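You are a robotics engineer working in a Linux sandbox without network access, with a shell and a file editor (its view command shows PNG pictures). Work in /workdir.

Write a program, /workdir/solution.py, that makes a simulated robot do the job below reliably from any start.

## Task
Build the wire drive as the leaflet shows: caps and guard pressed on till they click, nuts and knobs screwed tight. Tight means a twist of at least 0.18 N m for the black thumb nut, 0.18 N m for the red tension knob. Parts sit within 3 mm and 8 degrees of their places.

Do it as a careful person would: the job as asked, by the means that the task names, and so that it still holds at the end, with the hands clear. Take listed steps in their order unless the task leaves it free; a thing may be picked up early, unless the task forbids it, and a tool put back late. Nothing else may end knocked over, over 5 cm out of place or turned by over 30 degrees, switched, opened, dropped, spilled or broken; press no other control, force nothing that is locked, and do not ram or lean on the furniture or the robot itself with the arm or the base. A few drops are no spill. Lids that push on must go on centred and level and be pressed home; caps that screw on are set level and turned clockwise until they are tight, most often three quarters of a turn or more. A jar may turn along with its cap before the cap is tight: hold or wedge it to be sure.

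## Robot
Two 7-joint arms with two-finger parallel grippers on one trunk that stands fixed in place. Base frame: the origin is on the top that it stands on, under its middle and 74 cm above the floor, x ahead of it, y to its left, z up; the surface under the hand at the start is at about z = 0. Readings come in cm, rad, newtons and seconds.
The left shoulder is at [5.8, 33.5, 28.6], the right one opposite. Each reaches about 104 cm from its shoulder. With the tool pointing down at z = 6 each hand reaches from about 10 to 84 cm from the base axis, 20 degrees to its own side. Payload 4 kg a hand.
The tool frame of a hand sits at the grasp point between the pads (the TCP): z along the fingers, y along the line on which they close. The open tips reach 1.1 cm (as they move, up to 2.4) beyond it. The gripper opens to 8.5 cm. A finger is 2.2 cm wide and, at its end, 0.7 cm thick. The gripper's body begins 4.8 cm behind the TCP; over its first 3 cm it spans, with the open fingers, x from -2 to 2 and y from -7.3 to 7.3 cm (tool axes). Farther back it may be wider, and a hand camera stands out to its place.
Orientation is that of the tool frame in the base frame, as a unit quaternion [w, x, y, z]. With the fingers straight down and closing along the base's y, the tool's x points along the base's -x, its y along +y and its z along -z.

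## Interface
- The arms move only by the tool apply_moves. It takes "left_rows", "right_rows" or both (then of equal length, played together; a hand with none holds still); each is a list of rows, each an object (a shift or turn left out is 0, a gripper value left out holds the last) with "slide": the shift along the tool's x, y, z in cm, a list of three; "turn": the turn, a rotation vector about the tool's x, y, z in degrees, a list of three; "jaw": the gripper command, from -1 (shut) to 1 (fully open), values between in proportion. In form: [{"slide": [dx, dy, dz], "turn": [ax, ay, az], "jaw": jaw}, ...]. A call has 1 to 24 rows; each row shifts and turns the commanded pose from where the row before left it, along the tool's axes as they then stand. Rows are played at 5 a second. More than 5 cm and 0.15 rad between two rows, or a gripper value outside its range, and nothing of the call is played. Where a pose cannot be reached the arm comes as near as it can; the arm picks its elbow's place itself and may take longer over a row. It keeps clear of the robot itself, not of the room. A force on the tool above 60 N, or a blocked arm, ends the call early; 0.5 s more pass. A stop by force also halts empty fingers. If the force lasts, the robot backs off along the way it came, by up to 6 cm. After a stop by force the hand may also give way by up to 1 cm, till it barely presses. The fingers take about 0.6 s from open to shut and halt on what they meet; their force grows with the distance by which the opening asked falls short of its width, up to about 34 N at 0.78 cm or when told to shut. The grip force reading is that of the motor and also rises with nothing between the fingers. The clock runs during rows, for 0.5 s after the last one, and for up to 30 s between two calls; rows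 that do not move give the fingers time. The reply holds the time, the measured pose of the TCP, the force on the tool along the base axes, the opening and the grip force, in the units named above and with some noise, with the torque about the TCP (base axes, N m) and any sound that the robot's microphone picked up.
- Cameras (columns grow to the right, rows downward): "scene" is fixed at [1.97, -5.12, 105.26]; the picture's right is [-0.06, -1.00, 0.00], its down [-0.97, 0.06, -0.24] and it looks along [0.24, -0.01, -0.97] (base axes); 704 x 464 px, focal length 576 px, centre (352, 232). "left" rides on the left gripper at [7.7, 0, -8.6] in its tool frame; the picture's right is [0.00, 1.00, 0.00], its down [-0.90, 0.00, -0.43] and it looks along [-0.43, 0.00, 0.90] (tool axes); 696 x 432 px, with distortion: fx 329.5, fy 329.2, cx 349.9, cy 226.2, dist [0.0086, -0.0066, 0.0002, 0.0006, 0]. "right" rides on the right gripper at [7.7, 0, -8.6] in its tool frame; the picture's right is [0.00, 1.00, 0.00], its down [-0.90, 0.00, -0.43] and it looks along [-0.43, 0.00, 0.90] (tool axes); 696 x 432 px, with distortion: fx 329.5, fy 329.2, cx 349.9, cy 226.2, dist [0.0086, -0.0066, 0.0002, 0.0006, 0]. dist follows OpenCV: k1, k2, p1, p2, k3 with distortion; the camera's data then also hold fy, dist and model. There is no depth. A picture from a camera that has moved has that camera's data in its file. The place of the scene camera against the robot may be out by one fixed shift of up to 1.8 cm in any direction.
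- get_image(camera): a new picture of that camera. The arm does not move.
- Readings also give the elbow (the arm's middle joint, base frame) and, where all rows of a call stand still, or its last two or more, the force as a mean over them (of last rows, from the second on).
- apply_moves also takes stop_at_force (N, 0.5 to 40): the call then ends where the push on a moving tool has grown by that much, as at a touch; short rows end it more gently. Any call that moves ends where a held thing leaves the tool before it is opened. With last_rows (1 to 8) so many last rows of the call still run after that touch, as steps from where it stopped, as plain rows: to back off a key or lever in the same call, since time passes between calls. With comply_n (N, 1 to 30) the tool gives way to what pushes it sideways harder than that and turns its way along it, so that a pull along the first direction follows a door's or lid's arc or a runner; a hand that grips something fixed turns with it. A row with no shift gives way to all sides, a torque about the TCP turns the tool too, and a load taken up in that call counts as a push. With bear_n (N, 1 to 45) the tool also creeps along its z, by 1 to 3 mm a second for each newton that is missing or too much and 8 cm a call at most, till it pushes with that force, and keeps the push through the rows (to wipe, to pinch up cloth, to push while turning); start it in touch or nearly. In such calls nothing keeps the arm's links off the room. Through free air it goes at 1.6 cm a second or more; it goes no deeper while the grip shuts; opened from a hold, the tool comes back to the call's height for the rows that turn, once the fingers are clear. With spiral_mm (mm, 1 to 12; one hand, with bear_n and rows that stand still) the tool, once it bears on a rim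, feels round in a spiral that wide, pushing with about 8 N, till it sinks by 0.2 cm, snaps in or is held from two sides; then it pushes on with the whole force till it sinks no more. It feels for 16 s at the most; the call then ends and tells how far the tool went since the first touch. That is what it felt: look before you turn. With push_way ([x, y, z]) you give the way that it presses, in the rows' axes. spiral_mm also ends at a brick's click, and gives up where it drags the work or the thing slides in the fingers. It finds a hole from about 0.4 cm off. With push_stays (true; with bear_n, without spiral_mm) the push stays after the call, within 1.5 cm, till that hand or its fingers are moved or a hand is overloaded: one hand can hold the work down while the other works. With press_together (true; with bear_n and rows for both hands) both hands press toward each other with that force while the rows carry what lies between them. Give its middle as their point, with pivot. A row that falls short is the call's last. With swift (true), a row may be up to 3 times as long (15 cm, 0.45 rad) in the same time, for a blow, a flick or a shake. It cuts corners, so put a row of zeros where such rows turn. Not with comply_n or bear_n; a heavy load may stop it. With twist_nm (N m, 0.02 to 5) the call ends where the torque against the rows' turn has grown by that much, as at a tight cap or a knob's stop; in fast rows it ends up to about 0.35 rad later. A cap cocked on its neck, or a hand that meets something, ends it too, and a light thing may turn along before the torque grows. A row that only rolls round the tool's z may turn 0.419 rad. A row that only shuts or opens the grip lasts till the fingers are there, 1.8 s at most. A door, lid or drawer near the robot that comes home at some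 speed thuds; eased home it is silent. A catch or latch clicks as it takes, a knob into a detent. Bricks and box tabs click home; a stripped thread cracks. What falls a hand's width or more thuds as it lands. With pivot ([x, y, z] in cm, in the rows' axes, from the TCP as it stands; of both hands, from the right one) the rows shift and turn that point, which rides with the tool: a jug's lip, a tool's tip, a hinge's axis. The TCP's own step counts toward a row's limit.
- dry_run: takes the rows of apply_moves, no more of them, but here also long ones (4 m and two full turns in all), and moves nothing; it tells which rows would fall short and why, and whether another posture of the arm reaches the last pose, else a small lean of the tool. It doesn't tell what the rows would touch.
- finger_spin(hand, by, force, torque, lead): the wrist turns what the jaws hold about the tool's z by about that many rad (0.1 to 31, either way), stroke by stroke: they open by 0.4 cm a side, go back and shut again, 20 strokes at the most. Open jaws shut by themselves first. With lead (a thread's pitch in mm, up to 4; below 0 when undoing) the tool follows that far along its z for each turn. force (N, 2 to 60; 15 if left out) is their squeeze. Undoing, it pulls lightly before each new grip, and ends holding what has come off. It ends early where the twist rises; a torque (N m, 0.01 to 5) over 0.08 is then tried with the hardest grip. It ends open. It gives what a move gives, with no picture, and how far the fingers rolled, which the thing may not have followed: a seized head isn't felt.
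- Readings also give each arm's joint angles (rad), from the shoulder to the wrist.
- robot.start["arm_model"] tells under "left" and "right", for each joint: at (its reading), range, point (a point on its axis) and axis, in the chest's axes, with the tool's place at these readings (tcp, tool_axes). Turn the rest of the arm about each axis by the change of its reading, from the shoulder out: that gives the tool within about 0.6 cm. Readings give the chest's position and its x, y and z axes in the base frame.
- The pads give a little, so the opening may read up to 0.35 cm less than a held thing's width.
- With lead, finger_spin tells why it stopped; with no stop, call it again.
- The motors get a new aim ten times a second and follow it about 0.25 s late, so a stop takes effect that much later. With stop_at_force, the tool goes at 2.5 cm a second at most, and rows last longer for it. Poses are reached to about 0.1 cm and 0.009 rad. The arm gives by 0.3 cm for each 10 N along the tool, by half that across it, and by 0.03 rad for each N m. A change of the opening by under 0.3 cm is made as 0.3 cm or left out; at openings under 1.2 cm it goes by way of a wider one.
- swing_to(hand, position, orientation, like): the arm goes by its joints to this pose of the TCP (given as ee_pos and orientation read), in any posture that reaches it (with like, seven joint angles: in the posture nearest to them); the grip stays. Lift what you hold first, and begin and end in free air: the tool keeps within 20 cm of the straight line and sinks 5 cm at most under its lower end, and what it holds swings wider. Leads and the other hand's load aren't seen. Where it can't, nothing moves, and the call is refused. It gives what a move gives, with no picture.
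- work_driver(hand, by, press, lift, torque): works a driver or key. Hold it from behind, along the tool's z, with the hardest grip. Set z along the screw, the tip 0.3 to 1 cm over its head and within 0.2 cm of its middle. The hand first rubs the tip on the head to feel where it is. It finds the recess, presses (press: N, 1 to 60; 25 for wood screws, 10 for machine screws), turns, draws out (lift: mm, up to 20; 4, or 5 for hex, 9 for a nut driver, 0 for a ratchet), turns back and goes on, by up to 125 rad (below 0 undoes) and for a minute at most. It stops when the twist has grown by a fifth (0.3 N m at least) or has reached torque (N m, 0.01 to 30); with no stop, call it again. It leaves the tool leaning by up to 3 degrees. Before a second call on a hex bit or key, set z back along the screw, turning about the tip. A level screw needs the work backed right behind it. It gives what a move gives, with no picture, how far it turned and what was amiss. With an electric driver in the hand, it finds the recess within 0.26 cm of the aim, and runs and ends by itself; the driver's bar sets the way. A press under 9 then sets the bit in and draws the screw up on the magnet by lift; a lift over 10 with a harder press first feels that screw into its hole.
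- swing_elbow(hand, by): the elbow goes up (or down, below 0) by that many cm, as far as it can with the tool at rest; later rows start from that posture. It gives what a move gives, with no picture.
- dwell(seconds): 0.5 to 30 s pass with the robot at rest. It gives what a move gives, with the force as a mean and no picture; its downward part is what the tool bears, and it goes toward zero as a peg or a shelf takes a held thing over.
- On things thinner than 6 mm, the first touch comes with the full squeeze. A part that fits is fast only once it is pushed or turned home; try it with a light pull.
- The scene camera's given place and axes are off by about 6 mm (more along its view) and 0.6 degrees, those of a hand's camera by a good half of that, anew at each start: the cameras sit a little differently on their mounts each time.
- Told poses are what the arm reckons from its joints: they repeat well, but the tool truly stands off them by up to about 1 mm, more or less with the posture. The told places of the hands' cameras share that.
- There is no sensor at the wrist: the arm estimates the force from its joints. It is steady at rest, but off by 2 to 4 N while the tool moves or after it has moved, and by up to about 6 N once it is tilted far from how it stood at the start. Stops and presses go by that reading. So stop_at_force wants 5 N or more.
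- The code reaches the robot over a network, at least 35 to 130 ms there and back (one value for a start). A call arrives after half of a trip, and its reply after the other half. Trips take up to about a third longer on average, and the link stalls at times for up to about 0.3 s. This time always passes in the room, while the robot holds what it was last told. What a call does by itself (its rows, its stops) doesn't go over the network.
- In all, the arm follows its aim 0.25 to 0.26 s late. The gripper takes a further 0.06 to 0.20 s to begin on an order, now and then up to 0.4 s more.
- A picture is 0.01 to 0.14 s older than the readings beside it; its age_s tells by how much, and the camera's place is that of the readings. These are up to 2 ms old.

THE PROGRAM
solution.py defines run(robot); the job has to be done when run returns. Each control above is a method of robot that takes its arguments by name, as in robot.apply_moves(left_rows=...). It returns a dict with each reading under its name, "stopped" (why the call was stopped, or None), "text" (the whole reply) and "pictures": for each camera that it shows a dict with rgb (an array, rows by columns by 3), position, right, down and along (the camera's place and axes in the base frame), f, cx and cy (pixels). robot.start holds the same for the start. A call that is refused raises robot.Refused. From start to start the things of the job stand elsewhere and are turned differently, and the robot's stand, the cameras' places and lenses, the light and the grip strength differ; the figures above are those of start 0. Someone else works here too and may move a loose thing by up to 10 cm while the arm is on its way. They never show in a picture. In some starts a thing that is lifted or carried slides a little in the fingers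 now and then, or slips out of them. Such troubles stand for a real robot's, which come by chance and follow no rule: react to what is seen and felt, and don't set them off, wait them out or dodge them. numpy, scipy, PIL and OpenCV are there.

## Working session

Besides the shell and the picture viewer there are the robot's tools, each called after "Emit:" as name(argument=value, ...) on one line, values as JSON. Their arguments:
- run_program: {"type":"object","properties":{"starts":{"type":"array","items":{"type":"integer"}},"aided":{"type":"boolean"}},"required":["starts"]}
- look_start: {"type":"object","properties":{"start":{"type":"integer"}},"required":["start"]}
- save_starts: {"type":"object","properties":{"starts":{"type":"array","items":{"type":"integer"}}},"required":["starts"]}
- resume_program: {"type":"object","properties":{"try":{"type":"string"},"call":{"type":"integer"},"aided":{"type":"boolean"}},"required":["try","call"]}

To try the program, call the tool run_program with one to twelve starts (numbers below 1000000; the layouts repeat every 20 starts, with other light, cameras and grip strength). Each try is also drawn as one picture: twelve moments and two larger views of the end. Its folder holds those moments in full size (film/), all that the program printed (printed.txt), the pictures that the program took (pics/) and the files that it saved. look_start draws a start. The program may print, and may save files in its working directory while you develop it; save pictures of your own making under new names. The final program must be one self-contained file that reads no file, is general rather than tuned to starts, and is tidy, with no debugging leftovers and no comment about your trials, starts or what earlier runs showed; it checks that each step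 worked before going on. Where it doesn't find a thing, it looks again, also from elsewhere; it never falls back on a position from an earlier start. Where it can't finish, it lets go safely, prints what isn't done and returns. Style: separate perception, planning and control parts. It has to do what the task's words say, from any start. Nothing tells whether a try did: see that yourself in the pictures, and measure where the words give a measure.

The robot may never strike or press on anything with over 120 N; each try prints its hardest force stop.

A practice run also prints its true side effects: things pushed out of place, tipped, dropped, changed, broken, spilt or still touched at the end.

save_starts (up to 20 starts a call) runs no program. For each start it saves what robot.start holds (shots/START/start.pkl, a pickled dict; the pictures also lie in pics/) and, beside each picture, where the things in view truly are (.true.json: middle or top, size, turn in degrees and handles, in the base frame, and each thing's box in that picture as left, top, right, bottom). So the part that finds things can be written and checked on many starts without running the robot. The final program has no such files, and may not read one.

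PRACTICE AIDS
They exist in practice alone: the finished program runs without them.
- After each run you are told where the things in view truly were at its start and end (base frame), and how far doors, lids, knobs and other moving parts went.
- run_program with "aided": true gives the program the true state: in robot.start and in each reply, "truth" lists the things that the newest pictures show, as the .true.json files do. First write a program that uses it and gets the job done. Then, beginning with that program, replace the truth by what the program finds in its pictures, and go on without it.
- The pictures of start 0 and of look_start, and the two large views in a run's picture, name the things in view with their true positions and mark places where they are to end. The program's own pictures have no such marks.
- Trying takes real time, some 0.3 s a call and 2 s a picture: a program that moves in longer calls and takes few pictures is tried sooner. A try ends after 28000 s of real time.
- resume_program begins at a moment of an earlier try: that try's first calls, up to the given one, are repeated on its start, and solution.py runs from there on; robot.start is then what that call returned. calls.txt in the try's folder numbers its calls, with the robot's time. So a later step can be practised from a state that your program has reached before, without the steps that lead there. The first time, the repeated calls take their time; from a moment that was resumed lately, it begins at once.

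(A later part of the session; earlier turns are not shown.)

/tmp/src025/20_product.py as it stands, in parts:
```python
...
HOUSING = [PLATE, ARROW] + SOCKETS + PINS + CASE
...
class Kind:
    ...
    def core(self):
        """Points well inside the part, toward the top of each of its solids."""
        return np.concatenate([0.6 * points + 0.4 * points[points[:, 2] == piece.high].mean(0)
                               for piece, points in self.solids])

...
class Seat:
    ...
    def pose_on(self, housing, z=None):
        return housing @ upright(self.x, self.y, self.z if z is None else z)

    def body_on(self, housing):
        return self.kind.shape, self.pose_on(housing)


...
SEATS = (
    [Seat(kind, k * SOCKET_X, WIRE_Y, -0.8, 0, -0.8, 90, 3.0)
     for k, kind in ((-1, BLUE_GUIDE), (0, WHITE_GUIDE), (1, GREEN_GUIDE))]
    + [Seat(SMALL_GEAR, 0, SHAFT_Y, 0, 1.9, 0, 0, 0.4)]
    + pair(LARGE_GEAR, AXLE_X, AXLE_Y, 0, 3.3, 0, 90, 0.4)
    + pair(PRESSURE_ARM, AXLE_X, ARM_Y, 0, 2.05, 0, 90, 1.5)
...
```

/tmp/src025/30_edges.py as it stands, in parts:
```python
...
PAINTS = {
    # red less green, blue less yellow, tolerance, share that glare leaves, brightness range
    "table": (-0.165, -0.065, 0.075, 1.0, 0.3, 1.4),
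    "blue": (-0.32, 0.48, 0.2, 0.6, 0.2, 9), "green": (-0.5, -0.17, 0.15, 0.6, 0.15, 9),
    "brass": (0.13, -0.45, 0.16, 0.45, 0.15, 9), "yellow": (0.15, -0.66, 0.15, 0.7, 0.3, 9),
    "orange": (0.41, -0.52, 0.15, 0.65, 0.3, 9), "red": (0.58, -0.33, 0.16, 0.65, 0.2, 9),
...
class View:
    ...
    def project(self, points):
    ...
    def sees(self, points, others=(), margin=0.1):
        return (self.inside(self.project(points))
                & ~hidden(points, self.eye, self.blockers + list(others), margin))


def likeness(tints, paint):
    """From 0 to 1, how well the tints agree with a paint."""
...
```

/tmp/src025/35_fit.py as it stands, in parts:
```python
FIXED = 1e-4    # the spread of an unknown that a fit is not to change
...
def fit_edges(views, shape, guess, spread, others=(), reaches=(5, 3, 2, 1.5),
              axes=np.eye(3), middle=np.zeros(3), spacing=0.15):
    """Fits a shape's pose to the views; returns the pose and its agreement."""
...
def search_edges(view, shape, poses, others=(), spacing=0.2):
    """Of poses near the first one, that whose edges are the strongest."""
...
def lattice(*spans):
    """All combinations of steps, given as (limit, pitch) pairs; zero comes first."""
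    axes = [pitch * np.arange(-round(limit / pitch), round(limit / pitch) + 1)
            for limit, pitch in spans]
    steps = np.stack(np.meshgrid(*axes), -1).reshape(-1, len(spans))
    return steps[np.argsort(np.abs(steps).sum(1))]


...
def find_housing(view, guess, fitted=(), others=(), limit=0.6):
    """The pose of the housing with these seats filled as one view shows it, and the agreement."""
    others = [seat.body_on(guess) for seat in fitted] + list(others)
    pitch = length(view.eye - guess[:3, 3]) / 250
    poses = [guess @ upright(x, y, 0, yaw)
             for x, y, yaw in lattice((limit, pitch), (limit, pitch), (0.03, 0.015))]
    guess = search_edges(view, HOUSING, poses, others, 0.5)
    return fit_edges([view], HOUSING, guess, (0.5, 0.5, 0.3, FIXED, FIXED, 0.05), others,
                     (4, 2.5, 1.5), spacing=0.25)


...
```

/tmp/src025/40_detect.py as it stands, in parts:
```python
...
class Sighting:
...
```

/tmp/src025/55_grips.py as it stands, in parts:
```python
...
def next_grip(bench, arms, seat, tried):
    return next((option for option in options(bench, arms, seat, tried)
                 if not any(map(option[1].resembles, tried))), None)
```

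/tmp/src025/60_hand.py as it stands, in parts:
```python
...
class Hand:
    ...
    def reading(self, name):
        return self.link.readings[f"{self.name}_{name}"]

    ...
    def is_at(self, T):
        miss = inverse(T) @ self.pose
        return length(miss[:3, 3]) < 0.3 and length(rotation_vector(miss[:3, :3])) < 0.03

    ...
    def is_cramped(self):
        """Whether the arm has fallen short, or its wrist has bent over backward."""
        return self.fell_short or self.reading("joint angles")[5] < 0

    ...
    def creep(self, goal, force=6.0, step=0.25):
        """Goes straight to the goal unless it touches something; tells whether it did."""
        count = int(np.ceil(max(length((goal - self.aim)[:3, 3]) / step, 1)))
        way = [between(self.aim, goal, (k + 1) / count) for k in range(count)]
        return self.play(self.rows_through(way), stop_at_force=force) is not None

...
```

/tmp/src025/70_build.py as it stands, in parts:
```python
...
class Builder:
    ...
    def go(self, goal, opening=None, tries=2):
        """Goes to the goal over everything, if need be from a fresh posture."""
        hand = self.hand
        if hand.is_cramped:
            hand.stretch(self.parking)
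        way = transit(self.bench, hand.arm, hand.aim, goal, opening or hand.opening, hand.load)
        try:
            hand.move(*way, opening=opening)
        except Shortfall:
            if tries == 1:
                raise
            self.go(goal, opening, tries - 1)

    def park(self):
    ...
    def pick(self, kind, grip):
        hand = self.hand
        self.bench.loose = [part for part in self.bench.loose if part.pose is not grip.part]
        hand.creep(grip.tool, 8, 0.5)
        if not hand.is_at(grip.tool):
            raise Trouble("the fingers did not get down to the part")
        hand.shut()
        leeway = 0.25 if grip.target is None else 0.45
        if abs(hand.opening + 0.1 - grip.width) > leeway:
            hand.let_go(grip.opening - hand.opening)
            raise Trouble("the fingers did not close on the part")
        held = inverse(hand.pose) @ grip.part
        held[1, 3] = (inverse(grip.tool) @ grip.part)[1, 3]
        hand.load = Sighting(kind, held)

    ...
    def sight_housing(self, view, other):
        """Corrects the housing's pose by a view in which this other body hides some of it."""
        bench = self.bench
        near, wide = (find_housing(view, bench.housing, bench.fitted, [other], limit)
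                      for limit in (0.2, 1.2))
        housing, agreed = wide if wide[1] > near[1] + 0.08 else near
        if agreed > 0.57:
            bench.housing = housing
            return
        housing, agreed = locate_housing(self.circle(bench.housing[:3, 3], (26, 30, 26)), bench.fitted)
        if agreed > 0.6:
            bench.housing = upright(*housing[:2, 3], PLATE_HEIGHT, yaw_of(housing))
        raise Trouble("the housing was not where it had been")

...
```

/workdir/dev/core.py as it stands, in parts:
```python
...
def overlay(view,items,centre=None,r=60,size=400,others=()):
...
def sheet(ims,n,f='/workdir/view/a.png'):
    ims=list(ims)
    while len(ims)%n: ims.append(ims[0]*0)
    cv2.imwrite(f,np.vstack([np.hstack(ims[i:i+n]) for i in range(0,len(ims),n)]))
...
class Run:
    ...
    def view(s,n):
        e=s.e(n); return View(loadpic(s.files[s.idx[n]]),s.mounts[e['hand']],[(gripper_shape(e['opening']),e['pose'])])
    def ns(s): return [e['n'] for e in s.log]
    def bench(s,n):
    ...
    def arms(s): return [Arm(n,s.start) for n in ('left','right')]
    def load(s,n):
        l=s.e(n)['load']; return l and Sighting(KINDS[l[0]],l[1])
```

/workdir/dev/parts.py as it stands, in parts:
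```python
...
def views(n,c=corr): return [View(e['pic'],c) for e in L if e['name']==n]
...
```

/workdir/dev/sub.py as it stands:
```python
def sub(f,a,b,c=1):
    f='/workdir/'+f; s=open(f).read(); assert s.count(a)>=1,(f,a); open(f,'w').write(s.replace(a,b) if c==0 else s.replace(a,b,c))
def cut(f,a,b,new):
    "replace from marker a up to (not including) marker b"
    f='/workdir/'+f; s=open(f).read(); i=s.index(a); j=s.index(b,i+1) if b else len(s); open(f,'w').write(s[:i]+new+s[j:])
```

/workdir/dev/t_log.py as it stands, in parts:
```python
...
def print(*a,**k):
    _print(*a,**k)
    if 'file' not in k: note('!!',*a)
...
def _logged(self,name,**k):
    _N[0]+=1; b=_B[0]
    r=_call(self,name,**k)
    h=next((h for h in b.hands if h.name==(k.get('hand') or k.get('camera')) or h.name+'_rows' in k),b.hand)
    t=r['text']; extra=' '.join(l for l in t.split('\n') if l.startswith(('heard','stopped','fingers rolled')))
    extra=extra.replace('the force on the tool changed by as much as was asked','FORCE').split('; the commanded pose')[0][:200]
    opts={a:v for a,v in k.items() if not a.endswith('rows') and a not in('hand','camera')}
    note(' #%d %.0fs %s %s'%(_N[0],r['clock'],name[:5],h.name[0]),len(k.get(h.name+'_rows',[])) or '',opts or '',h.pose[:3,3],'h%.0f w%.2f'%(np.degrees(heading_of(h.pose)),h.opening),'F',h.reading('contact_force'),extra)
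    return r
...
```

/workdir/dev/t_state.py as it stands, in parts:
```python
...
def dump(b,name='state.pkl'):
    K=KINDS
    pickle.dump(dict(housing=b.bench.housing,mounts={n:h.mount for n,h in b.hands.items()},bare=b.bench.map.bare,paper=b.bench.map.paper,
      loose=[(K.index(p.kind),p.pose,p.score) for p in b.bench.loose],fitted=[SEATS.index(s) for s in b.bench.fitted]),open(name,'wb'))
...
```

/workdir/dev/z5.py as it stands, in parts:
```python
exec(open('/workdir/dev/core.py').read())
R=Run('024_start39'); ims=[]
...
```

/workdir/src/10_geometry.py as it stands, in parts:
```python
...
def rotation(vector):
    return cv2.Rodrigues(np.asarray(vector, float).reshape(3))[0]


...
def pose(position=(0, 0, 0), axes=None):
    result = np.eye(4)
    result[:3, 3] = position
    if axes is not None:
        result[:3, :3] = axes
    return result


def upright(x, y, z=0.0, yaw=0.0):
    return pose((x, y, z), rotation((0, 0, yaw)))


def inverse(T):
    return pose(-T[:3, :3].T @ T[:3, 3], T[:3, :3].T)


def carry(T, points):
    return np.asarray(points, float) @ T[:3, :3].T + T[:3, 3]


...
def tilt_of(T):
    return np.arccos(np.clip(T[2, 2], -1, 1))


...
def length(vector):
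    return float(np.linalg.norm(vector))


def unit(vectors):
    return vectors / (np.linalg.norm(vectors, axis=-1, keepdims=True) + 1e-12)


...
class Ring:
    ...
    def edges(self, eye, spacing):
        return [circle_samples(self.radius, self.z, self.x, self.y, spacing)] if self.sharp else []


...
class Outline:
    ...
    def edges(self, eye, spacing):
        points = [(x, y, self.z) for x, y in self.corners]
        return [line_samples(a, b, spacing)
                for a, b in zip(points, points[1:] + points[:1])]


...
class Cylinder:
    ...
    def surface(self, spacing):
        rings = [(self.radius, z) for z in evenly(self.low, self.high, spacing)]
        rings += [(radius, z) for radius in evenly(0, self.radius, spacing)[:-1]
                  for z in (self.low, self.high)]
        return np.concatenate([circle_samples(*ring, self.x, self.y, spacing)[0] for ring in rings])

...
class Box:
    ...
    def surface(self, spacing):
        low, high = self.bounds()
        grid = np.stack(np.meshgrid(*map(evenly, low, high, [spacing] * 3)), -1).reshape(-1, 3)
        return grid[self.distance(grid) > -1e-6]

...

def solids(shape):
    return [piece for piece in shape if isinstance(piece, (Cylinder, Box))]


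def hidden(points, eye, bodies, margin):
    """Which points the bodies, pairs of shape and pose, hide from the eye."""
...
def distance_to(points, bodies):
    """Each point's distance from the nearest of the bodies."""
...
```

View /workdir/view/a.png

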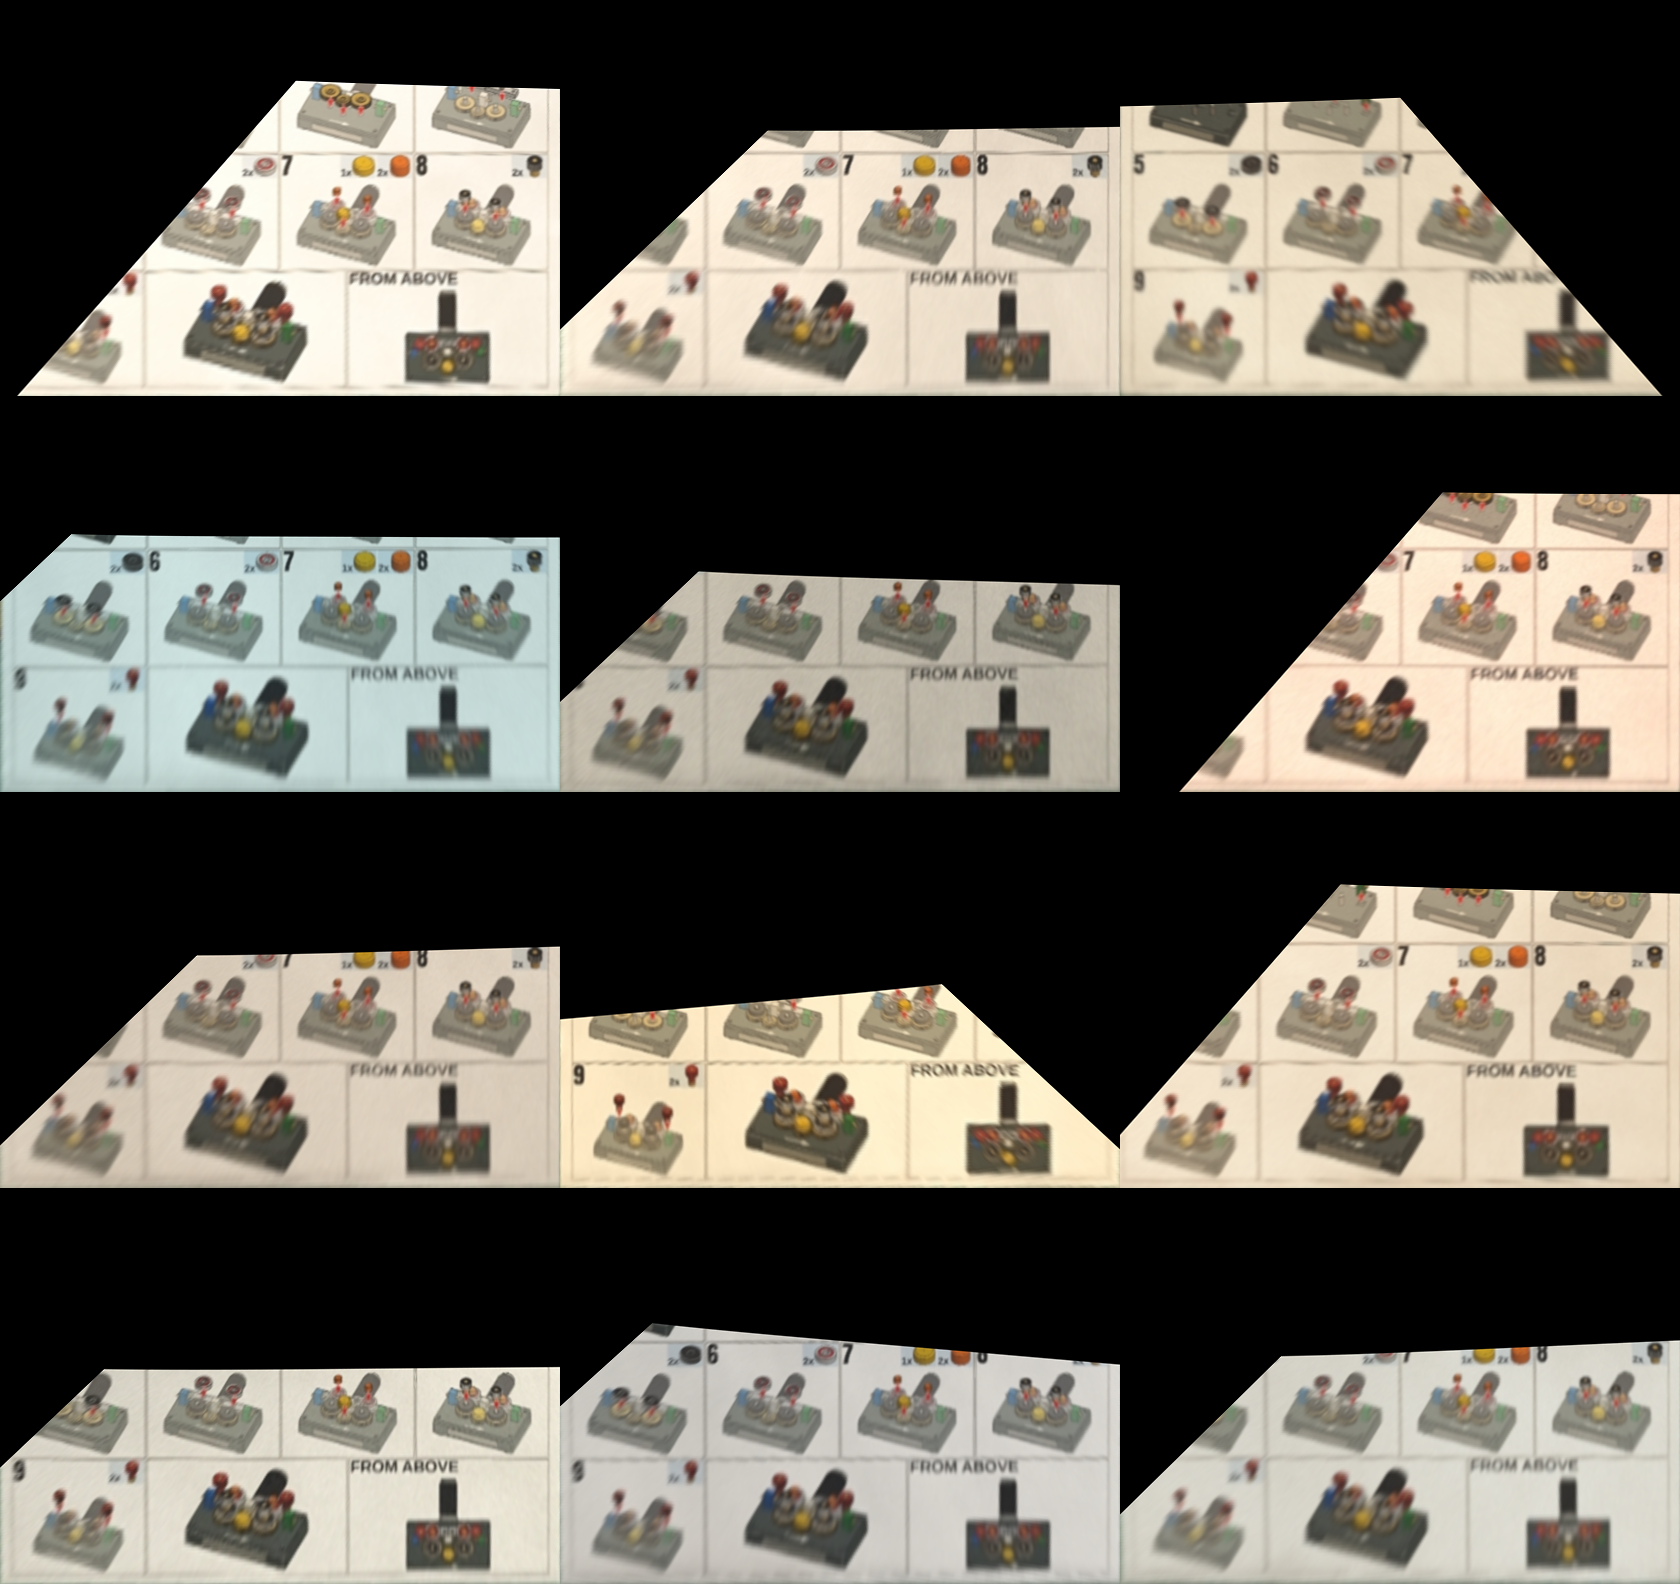

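```bash
cd /workdir; export OMP_NUM_THREADS=1 OPENBLAS_NUM_THREADS=1
cat > dev/h1.py <<'E'
# housing fit variants on logged views near the seats
exec(open('/workdir/dev/core.py').read())
import time
def displaced(piece,x,y,z):
    heights={n:getattr(piece,n)+z for n in ("z","low","high") if hasattr(piece,n)}
    return replace(piece,x=piece.x+x,y=piece.y+y,**heights)
def variant(mode,zs):
    def f(view,guess,fitted,others,limit):
        shape=HOUSING
        if mode==0: others=[s.body_on(guess) for s in fitted]+others
        else:
            extra=[displaced(p,s.x,s.y,s.z) for s in fitted for p in s.kind.shape]
            if mode==2: extra=[p if isinstance(p,Ring) else replace(p,shows='top' if 'top' in p.shows else '') for p in extra]
            shape=HOUSING+extra
        pitch=length(view.eye-guess[:3,3])/250
        poses=[guess@upright(x,y,0,yaw) for x,y,yaw in lattice((limit,pitch),(limit,pitch),(.03,.015))]
        guess=search_edges(view,shape,poses,others,.5)
        return fit_edges([view],shape,guess,(.5,.5,zs,FIXED,FIXED,.05),others,(4,2.5,1.5),spacing=.25)
    return f
V={'old':variant(0,.3),'all':variant(1,.3),'top':variant(2,.3)}
res={k:[] for k in V}
for r in sorted(glob.glob('runs/025*'))[int(sys.argv[1])::2]:
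    R=Run(r[5:]); H0=next(e['housing'] for e in R.log if e['housing'] is not None)
    for n in R.ns():
        e=R.e(n)
        if e['housing'] is None or not 8<=e['fitted']<19: continue
        seat=SEATS[e['fitted']]; S=seat.pose_on(H0)[:3,3]
        if length(e['pose'][:2,3]-S[:2])>1 or e['pose'][2,3]>18: continue
        v=R.view(n); l=R.load(n); other=(l.kind.shape,e['pose']@l.pose) if l else seat.body_on(H0)
        for k,f in V.items():
            t=time.time(); near,wide=(f(v,H0,SEATS[:e['fitted']],[other],lim) for lim in (.2,1.2))
            T,a=wide if wide[1]>near[1]+.08 else near
            res[k].append([*(seat.pose_on(T)[:3,3]-S),a,time.time()-t,bool(l),int(r[14:]),n])
pickle.dump(res,open('/tmp/h%s.pkl'%sys.argv[1],'wb'))
E
(python3 dev/h1.py 0 & python3 dev/h1.py 1; wait); python3 - <<'E'
import pickle,numpy as np
np.set_printoptions(precision=3,suppress=True)
a,b=(pickle.load(open('/tmp/h%d.pkl'%k,'rb')) for k in (0,1))
for k in a:
    r=np.array(a[k]+b[k]); d=np.hypot(r[:,0],r[:,1])
    print(k,len(r),'xy pct',np.percentile(d,[50,90,99,100]),'z',np.percentile(r[:,2],[1,10,50,90,99]),'agree',np.percentile(r[:,3],[0,1,10,50]),'t',r[:,4].mean())
E
```

```text
old 279 xy pct [0.044 0.095 0.187 0.423] z [-0.073 -0.032  0.012  0.084  0.217] agree [0.522 0.682 0.769 0.879] t 0.1721699289096299
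all 279 xy pct [0.043 0.096 0.155 0.232] z [-0.068 -0.031  0.019  0.07   0.161] agree [0.658 0.679 0.727 0.791] t 0.5657269664135458
top 279 xy pct [0.042 0.095 0.151 0.231] z [-0.071 -0.031  0.019  0.074  0.156] agree [0.654 0.681 0.741 0.796] t 0.423896144367888
```

```bash
cd /workdir; export OMP_NUM_THREADS=1 OPENBLAS_NUM_THREADS=1
python3 - <<'E'
exec(open('/workdir/dev/sub.py').read())
sub('src/10_geometry.py','''def solids(shape):''','''def displaced(piece, x, y, z):
    heights = {name: getattr(piece, name) + z for name in ("z", "low", "high") if hasattr(piece, name)}
    return replace(piece, x=piece.x + x, y=piece.y + y, **heights)


def solids(shape):''')
sub('src/35_fit.py','''    others = [seat.body_on(guess) for seat in fitted] + list(others)
''','''    shape = HOUSING + [displaced(piece, seat.x, seat.y, seat.z)
                       for seat in fitted for piece in seat.kind.shape]
''')
sub('src/35_fit.py','''    guess = search_edges(view, HOUSING, poses, others, 0.5)
    return fit_edges([view], HOUSING, guess,''','''    guess = search_edges(view, shape, poses, others, 0.5)
    return fit_edges([view], shape, guess,''')
sub('src/60_hand.py','''        """Whether the arm has fallen short, or its wrist has bent over backward."""
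        return self.fell_short or self.reading("joint angles")[5] < 0''','''        """Whether the arm has fallen short or, while empty, its shoulder or wrist has flipped over."""
        joints = self.reading("joint angles")
        return self.fell_short or (not self.load and (abs(joints[2]) > 2 or joints[5] < 0))''')
sub('src/70_build.py','''            if tries == 1:
                raise
            self.go(goal, opening, tries - 1)''','''            if tries == 1:
                raise
        if hand.is_cramped and tries > 1:
            self.go(goal, opening, tries - 1)''')
sub('src/70_build.py','''        hand.creep(grip.tool, 8, 0.5)
        if not hand.is_at(grip.tool):
''','''        touched = hand.creep(grip.tool, 8, 0.5)
        if not hand.is_at(grip.tool):
            hand.aim, hand.fell_short = hand.pose, not touched
''')
sub('dev/t_log.py',"""'F',h.reading('contact_force'),extra)""","""'F',h.reading('contact_force'),'J%.1f,%.1f,%.1f'%tuple(h.reading('joint angles')[k] for k in (2,5,6)),extra)""")
sub('dev/t_log.py',"""if l.startswith(('heard','stopped','fingers rolled')))""","""if l.startswith(('heard','stopped','fingers rolled')) or 'out of reach' in l)""")
E
cat > /tmp/a.py <<'E'
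exec(open('/workdir/dev/core.py').read())
R=Run('025_start33'); rng=np.random.default_rng(0); out=[]
for n in R.ns()[20:]:
    e=R.e(n); H=e['housing']
    if e['fitted']>18 or length(e['pose'][:2,3]-H[:2,3])>9 or e['pose'][2,3]>18: continue
    a=rng.uniform(0,6.3); G=H@upright(2.5*np.cos(a),2.5*np.sin(a),0,rng.normal()*.1)
    T,s=max((find_housing(R.view(n),G,SEATS[:e['fitted']],[],l) for l in (.2,1.2)),key=lambda r:r[1]); out.append((round(s,2),round(length((T-H)[:3,3]),1)))
print(sorted(out)[::-1])
E
python3 /tmp/a.py
```

```text
[(0.4, 1.5), (0.39, 2.6), (0.37, 2.3), (0.36, 0.9), (0.34, 1.4), (0.32, 3.2), (0.32, 2.9), (0.31, 2.1), (0.31, 1.6), (0.31, 1.2), (0.3, 1.8), (0.3, 1.1), (0.3, 1.0), (0.29, 1.1), (0.28, 2.7), (0.28, 2.7), (0.28, 2.0), (0.28, 1.7), (0.28, 1.6), (0.28, 1.3), (0.27, 3.0), (0.27, 1.7), (0.26, 2.6), (0.26, 2.5), (0.26, 2.3), (0.26, 1.5), (0.25, 2.0), (0.25, 1.5), (0.25, 1.3), (0.24, 2.3), (0.24, 1.9), (0.24, 1.1), (0.23, 3.0), (0.23, 1.5), (0.23, 1.1), (0.22, 2.7), (0.19, 2.4), (0.18, 2.1), (0.17, 2.1), (0.15, 1.6), (0.14, 1.2), (0.13, 2.4)]
```

```bash
cd /workdir; export OMP_NUM_THREADS=1 OPENBLAS_NUM_THREADS=1
python3 - <<'E'
exec(open('/workdir/dev/sub.py').read())
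sub('src/70_build.py','if agreed > 0.57:\n            bench.housing = housing','if agreed > 0.52:\n            bench.housing = housing')
sub('src/70_build.py','        if agreed > 0.6:\n            bench.housing = upright','        if agreed > 0.55:\n            bench.housing = upright')
E
cat > src/42_fallen.py <<'E'

class Volume:
    """What the views agree on in a block of space: edges, by their direction, and paints."""
    CELL = np.array([0.2, 0.2, 0.4])
    SIZE = np.array([150, 150, 36])
    DIRECTIONS = 8

    def __init__(self, views, bodies, centre, paints):
        self.corner = np.array([*centre[:2], 0]) - self.CELL * self.SIZE * (0.5, 0.5, 0)
        columns, rows, levels = self.SIZE
        x, y = np.meshgrid(np.arange(2 * columns) / 2, np.arange(2 * rows) / 2)
        layers = []
        for level in range(levels):
            points = self.corner + self.CELL * np.stack([x, y, 0 * x + level], -1)
            shown = np.mean([self.slice(view, points, bodies, paints) for view in views], 0)
            taken = distance_to(points[::2, ::2].reshape(-1, 3), bodies).reshape(rows, columns) < -0.2
            layers.append([*(shown[:-1] / np.maximum(shown[-1], 0.5)), -np.float32(taken)])
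        keys = [*range(self.DIRECTIONS), *paints, "taken"]
        self.signs = dict(zip(keys, np.ascontiguousarray(np.int16(100 * np.array(layers)).swapaxes(0, 1))))

    def slice(self, view, points, bodies, paints):
        """One view's edges and paints on a level, and where it can see that level."""
        pixels = np.float32(view.project(points))
        image = cv2.remap(view.image, pixels, None, cv2.INTER_LINEAR)
        tints = cv2.remap(view.tints, pixels[::2, ::2].copy(), None, cv2.INTER_LINEAR)
        across, along = (cv2.Sobel(image, -1, *order) / 8 for order in ((1, 0), (0, 1)))
        signs = []
        for angle in np.arange(self.DIRECTIONS) * np.pi / self.DIRECTIONS:
            c, s = float(np.cos(angle)), float(np.sin(angle))
            normal, tangent = (np.sqrt(cv2.transform(change ** 2, np.ones((1, 3))))
                               for change in (c * along - s * across, c * across + s * along))
            edge = cv2.dilate(np.clip((normal - 2 * tangent - 1) / 5, 0, 1), np.ones((3, 3)))[::2, ::2]
            signs.append(edge - cv2.blur(edge, (9, 9)))
        signs += [likeness(tints, paint) for paint in paints] + [np.ones(tints.shape[:2])]
        coarse = points[2::4, 2::4]
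        seen = view.sees(coarse.reshape(-1, 3), bodies, -0.2).reshape(coarse.shape[:2])
        return np.float32(signs) * seen.repeat(2, 0).repeat(2, 1)

    def best_places(self, marks, count=3):
        """The places for a set of marks, pairs of offset and sign, that agree best with the views."""
        cells = np.int32(np.round([offset / self.CELL for offset, _ in marks]))
        low = cells.min(0)
        columns, rows, levels = self.SIZE - (cells.max(0) - low)
        total = np.zeros((levels, rows, columns), np.int16)
        for (x, y, z), (_, key) in zip(cells - low, marks):
            total += self.signs[key][z:z + levels, y:y + rows, x:x + columns]
        places = []
        for _ in range(count):
            z, y, x = np.unravel_index(total.argmax(), total.shape)
            places.append((total[z, y, x] / (100 * len(marks)), self.corner + self.CELL * ((x, y, z) - low)))
            total[:, max(y - 8, 0):y + 9, max(x - 8, 0):x + 9] = -30000
        return places


def attitudes(kind):
    """Axes that cover the ways in which a part can lie, some 15 degrees apart."""
    step = np.radians(15)
    two_faced = all(fall < 100 for fall, _ in kind.falls)
    for tilt in np.arange(0, (np.pi / 2 if two_faced else np.pi) + 0.01, step):
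        headings = np.linspace(0, 2 * np.pi, max(1, round(24 * np.sin(tilt))), endpoint=False)
        for heading, spin in product(headings, np.arange(0, max(kind.period - 0.01, 0.01), 1.5 * step)):
            yield rotation((0, 0, heading)) @ rotation((0, tilt, 0)) @ rotation((0, 0, spin))


def painted_points(kind, eye):
    """Points on a part that show from the eye, in its own frame, and their paints."""
    points, paints = [], []
    for piece, _ in kind.solids:
        points.append(piece.surface(0.3))
        paints += [piece.paint] * len(points[-1])
    points, paints = np.concatenate(points), np.array(paints, object)
    for ring, _ in kind.rings:
        paints[(np.hypot(*(points[:, :2] - (ring.x, ring.y)).T) < ring.radius)
               & (np.abs(points[:, 2] - ring.z) < 0.06)] = ring.paint
    seen = ~hidden(points + 0.25 * unit(eye - points), eye, [(kind.shape, np.eye(4))], 0.12)
    seen &= np.isin(paints, list(PAINTS))
    return points[seen], paints[seen]


def marks_of(kind, axes):
    """Where a part with these axes shows edges and paints from above, and where it takes up room."""
    def some(count, points, keys):
        return [(axes @ points[k], keys[k]) for k in np.int32(np.linspace(0, len(points) - 1, count))]

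    eye = kind.middle + 24 * axes[2]
    points, ways = (np.concatenate(column) for column in
                    zip(*(run for piece in kind.shape for run in piece.edges(eye, 0.1))))
    ways = ways @ axes.T
    seen = ~hidden(points, eye, [(kind.shape, np.eye(4))], -0.02) & (np.abs(ways[:, 2]) < 0.8)
    directions = np.int32(np.round(np.arctan2(ways[:, 1], ways[:, 0]) / np.pi * Volume.DIRECTIONS))
    return (some(70, points[seen], directions[seen] % Volume.DIRECTIONS)
            + some(20, *painted_points(kind, eye)) + some(20, kind.core, ["taken"] * len(kind.core)))


def paint_agreement(part, views, bodies):
    shares = []
    for view in views:
        points, paints = painted_points(part.kind, carry(inverse(part.pose), view.eye))
        points = carry(part.pose, points)
        seen = view.sees(points, bodies, -0.05)
        columns, rows = np.int32(np.round(view.project(points[seen]))).T
        for paint in set(paints[seen]):
            shares += list(likeness(view.tints[rows, columns][paints[seen] == paint], paint))
    return float(np.mean(shares)) if shares else 0.0


def is_resting(part, bodies):
    """Whether a part touches the bench or a body without being sunk into it."""
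    points = carry(part.pose, np.concatenate([piece.surface(0.3) for piece, _ in part.kind.solids]))
    room = np.minimum(distance_to(points, bodies), points[:, 2])
    return room.min() < 0.35 and np.mean(room < -0.25) < 0.04


def find_fallen(kind, views, bodies, centre):
    """Sightings of a part that lies at any angle on or against the bodies near a point; best first."""
    bodies = [(shape, T) for shape, T in bodies if distance_to(np.array([centre]), [(shape, T)]) < 22]
    volume = Volume(views, bodies, centre, [*{piece.paint for piece in kind.shape} & set(PAINTS)])
    guesses = [(score, pose(position, axes)) for axes in attitudes(kind)
               for score, position in volume.best_places(marks_of(kind, axes))]
    tried, found = [], []
    for score, T in sorted(guesses, key=lambda guess: -guess[0]):
        middle = carry(T, kind.middle)
        if sum(length(middle - other) < 1.5 for other in tried) < 6:
            tried.append(middle)
            T, agreed = fit_edges(views, kind.shape, T, [0.3] * 6, bodies, (5, 3, 2, 2, 1.5), middle=kind.middle)
            part = Sighting(kind, T, agreed)
            part.info = (score, agreed, paint_agreement(part, views, bodies), is_resting(part, bodies))
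            part.score = agreed * part.info[2] ** 0.5 * part.info[3]
            found.append(part)
        if len(tried) == 36:
            break
    return sorted(found, key=lambda part: -part.score)
E
cat > dev/h2.py <<'E'
exec(open('/workdir/dev/core.py').read())
import time
ims=[]
for r,ns in [('024_start39',(357,359,361)),('020_start17',(314,316,318)),('020_start14',(221,223,225))]:
    R=Run(r); B=R.bench(ns[0]); kind=SEATS[len(B.fitted)].kind; vs=[R.view(n) for n in ns]; c=R.e(ns[1])['pose'][:3,3]*(1,1,0)
    t=time.time(); F=find_fallen(kind,vs,B.bodies(),c); print(r,kind.name,c,'%.1fs'%(time.time()-t))
    print([(t['centre'],t.get('tilt')) for t in R.e(ns[1])['truth'] if t['name']==kind.name])
    shown=[]
    for p in F:
        if all(length(p.middle-q.middle)>.3 for q in shown): shown.append(p)
    for p in shown[:5]: print('   ',p.middle,round(np.degrees(tilt_of(p.pose))),'%.2f'%p.score,np.array(p.info))
    ims+=[overlay(v,[F[0].body],centre=F[0].middle,r=55,size=330,others=B.bodies()) for v in vs]
sheet(ims,3)
E
python3 dev/h2.py
```

```text
024_start39 axle cap [32.87 -2.91  0.  ] 9.8s
[([34.8, 7.6, 7.5], 0)]
    [33.837 -1.787  6.57 ] 101 0.82 [0.434 0.825 1.    1.   ]
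    [33.771 -1.9    6.882] 31 0.54 [0.354 0.563 0.907 1.   ]
    [34.694  7.392  7.459] 18 0.53 [0.424 0.583 0.817 1.   ]
    [34.7    7.762  7.551] 27 0.50 [0.423 0.535 0.867 1.   ]
    [34.761  7.215  9.022] 60 0.43 [0.291 0.498 0.762 1.   ]
020_start17 black thumb nut [ 29.65 -21.24   0.  ] 11.5s
[([31.0, -12.4, 8.3], 0)]
    [ 30.978 -20.961   8.314] 1 0.84 [0.441 0.887 0.89  1.   ]
    [ 30.861 -12.37    8.416] 2 0.69 [0.388 0.711 0.931 1.   ]
    [ 33.486 -15.999   7.221] 88 0.63 [0.325 0.677 0.862 1.   ]
    [ 33.573 -16.183   7.587] 82 0.58 [0.316 0.625 0.853 1.   ]
    [ 30.712 -20.383   9.216] 34 0.50 [0.319 0.556 0.815 1.   ]
020_start14 pressure roll [25.2  -4.54  0.  ] 10.4s
[([34.8, 7.6, 6.2], 0), ([26.3, -7.4, 1.8], 90)]
    [26.348 -7.458  1.729] 89 0.75 [0.381 0.827 0.821 1.   ]
    [26.569 -7.077  2.109] 93 0.71 [0.411 0.813 0.761 1.   ]
    [26.715 -6.815  1.717] 90 0.71 [0.285 0.796 0.785 1.   ]
    [34.308 -0.98   7.234] 85 0.67 [0.295 0.709 0.903 1.   ]
    [33.392  3.007  8.344] 91 0.57 [0.289 0.631 0.809 1.   ]
```

View /workdir/view/a.png

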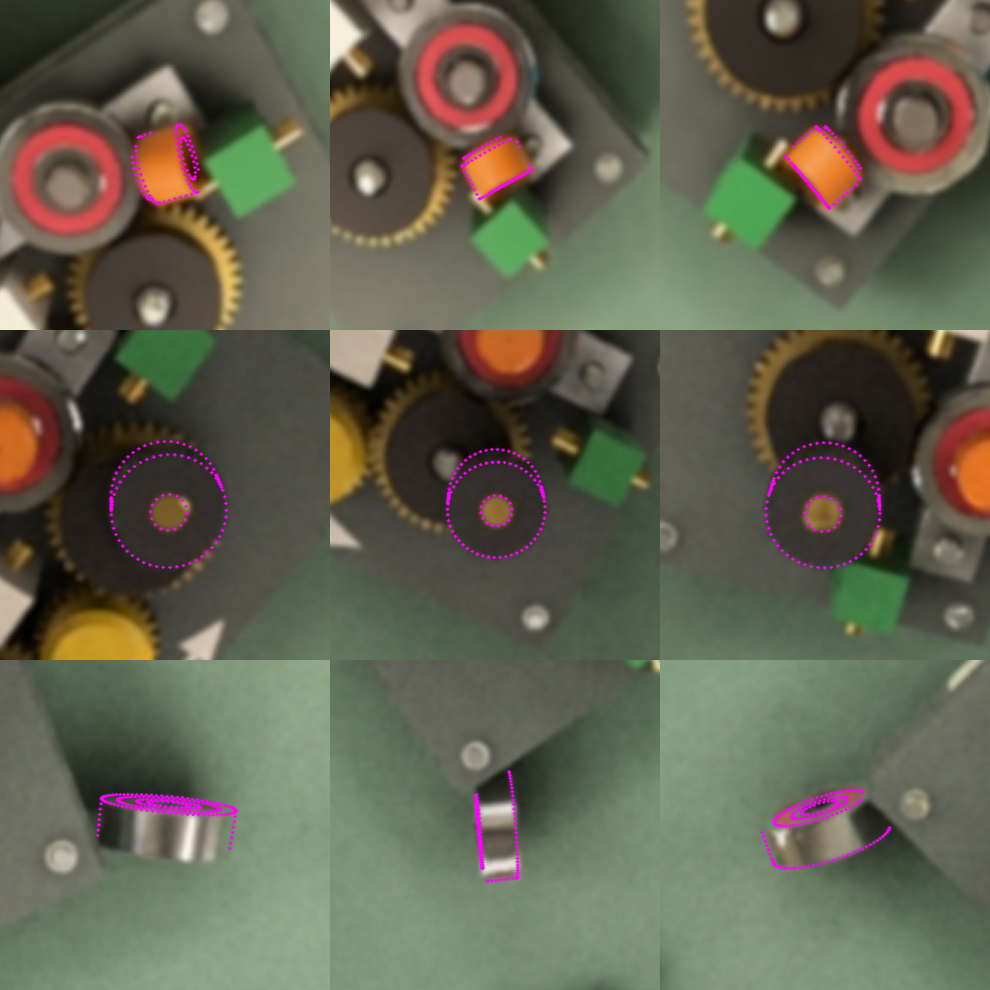

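```bash
cd /workdir; export OMP_NUM_THREADS=1 OPENBLAS_NUM_THREADS=1
python3 - <<'E'
exec(open('/workdir/dev/sub.py').read())
cut('src/42_fallen.py','def is_resting(part, bodies):','def find_fallen','''def is_resting(part, bodies):
    """Whether a part touches the bench or a body without being sunk into it."""
    def room(points):
        points = carry(part.pose, points)
        return np.minimum(distance_to(points, bodies), points[:, 2])

    surface = np.concatenate([piece.surface(0.3) for piece, _ in part.kind.solids])
    return -0.45 < room(surface).min() < 0.35 and np.mean(room(part.kind.core) < 0) < 0.1


''')
E
cat > dev/h3.py <<'E'
exec(open('/workdir/dev/core.py').read())
import time
C=[]
for r,ns in [('024_start39',(357,359,361)),('020_start17',(314,316,318)),('020_start14',(221,223,225))]:
    R=Run(r); B=R.bench(ns[0]); kind=SEATS[len(B.fitted)].kind; vs=[R.view(n) for n in ns]; c=R.e(ns[1])['pose'][:3,3]*(1,1,0)
    F=find_fallen(kind,vs,B.bodies(),c); p=F[0]
    print(r,[round(q.score,2) for q in F if length(q.middle-p.middle)>1.5][:3])
    C.append((r,ns[0],p.pose))
    B.loose=[q for q in B.loose if q.kind is not kind]+[p]; t=time.time()
    o=next_grip(B,R.arms(),SEATS[len(B.fitted)],[])
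    print(o and (o[1].arm.name,o[1].width,o[1].opening,o[1].tool[:3,2],o[1].target is None),time.time()-t)
pickle.dump(C,open('/tmp/fallen3.pkl','wb'))
E
python3 dev/h3.py
```

```text
024_start39 [np.float64(0.43), np.float64(0.0), np.float64(0.0)]
None 11.590559244155884
020_start17 [np.float64(0.49), np.float64(0.0), np.float64(0.0)]
('right', 2.5, 4.1, array([ 0.,  0., -1.]), True) 0.10057425498962402
020_start14 [np.float64(0.67), np.float64(0.51), np.float64(0.48)]
('right', 1.15, 2.75, array([ 0.053,  0.07 , -0.996]), False) 0.6168558597564697
```

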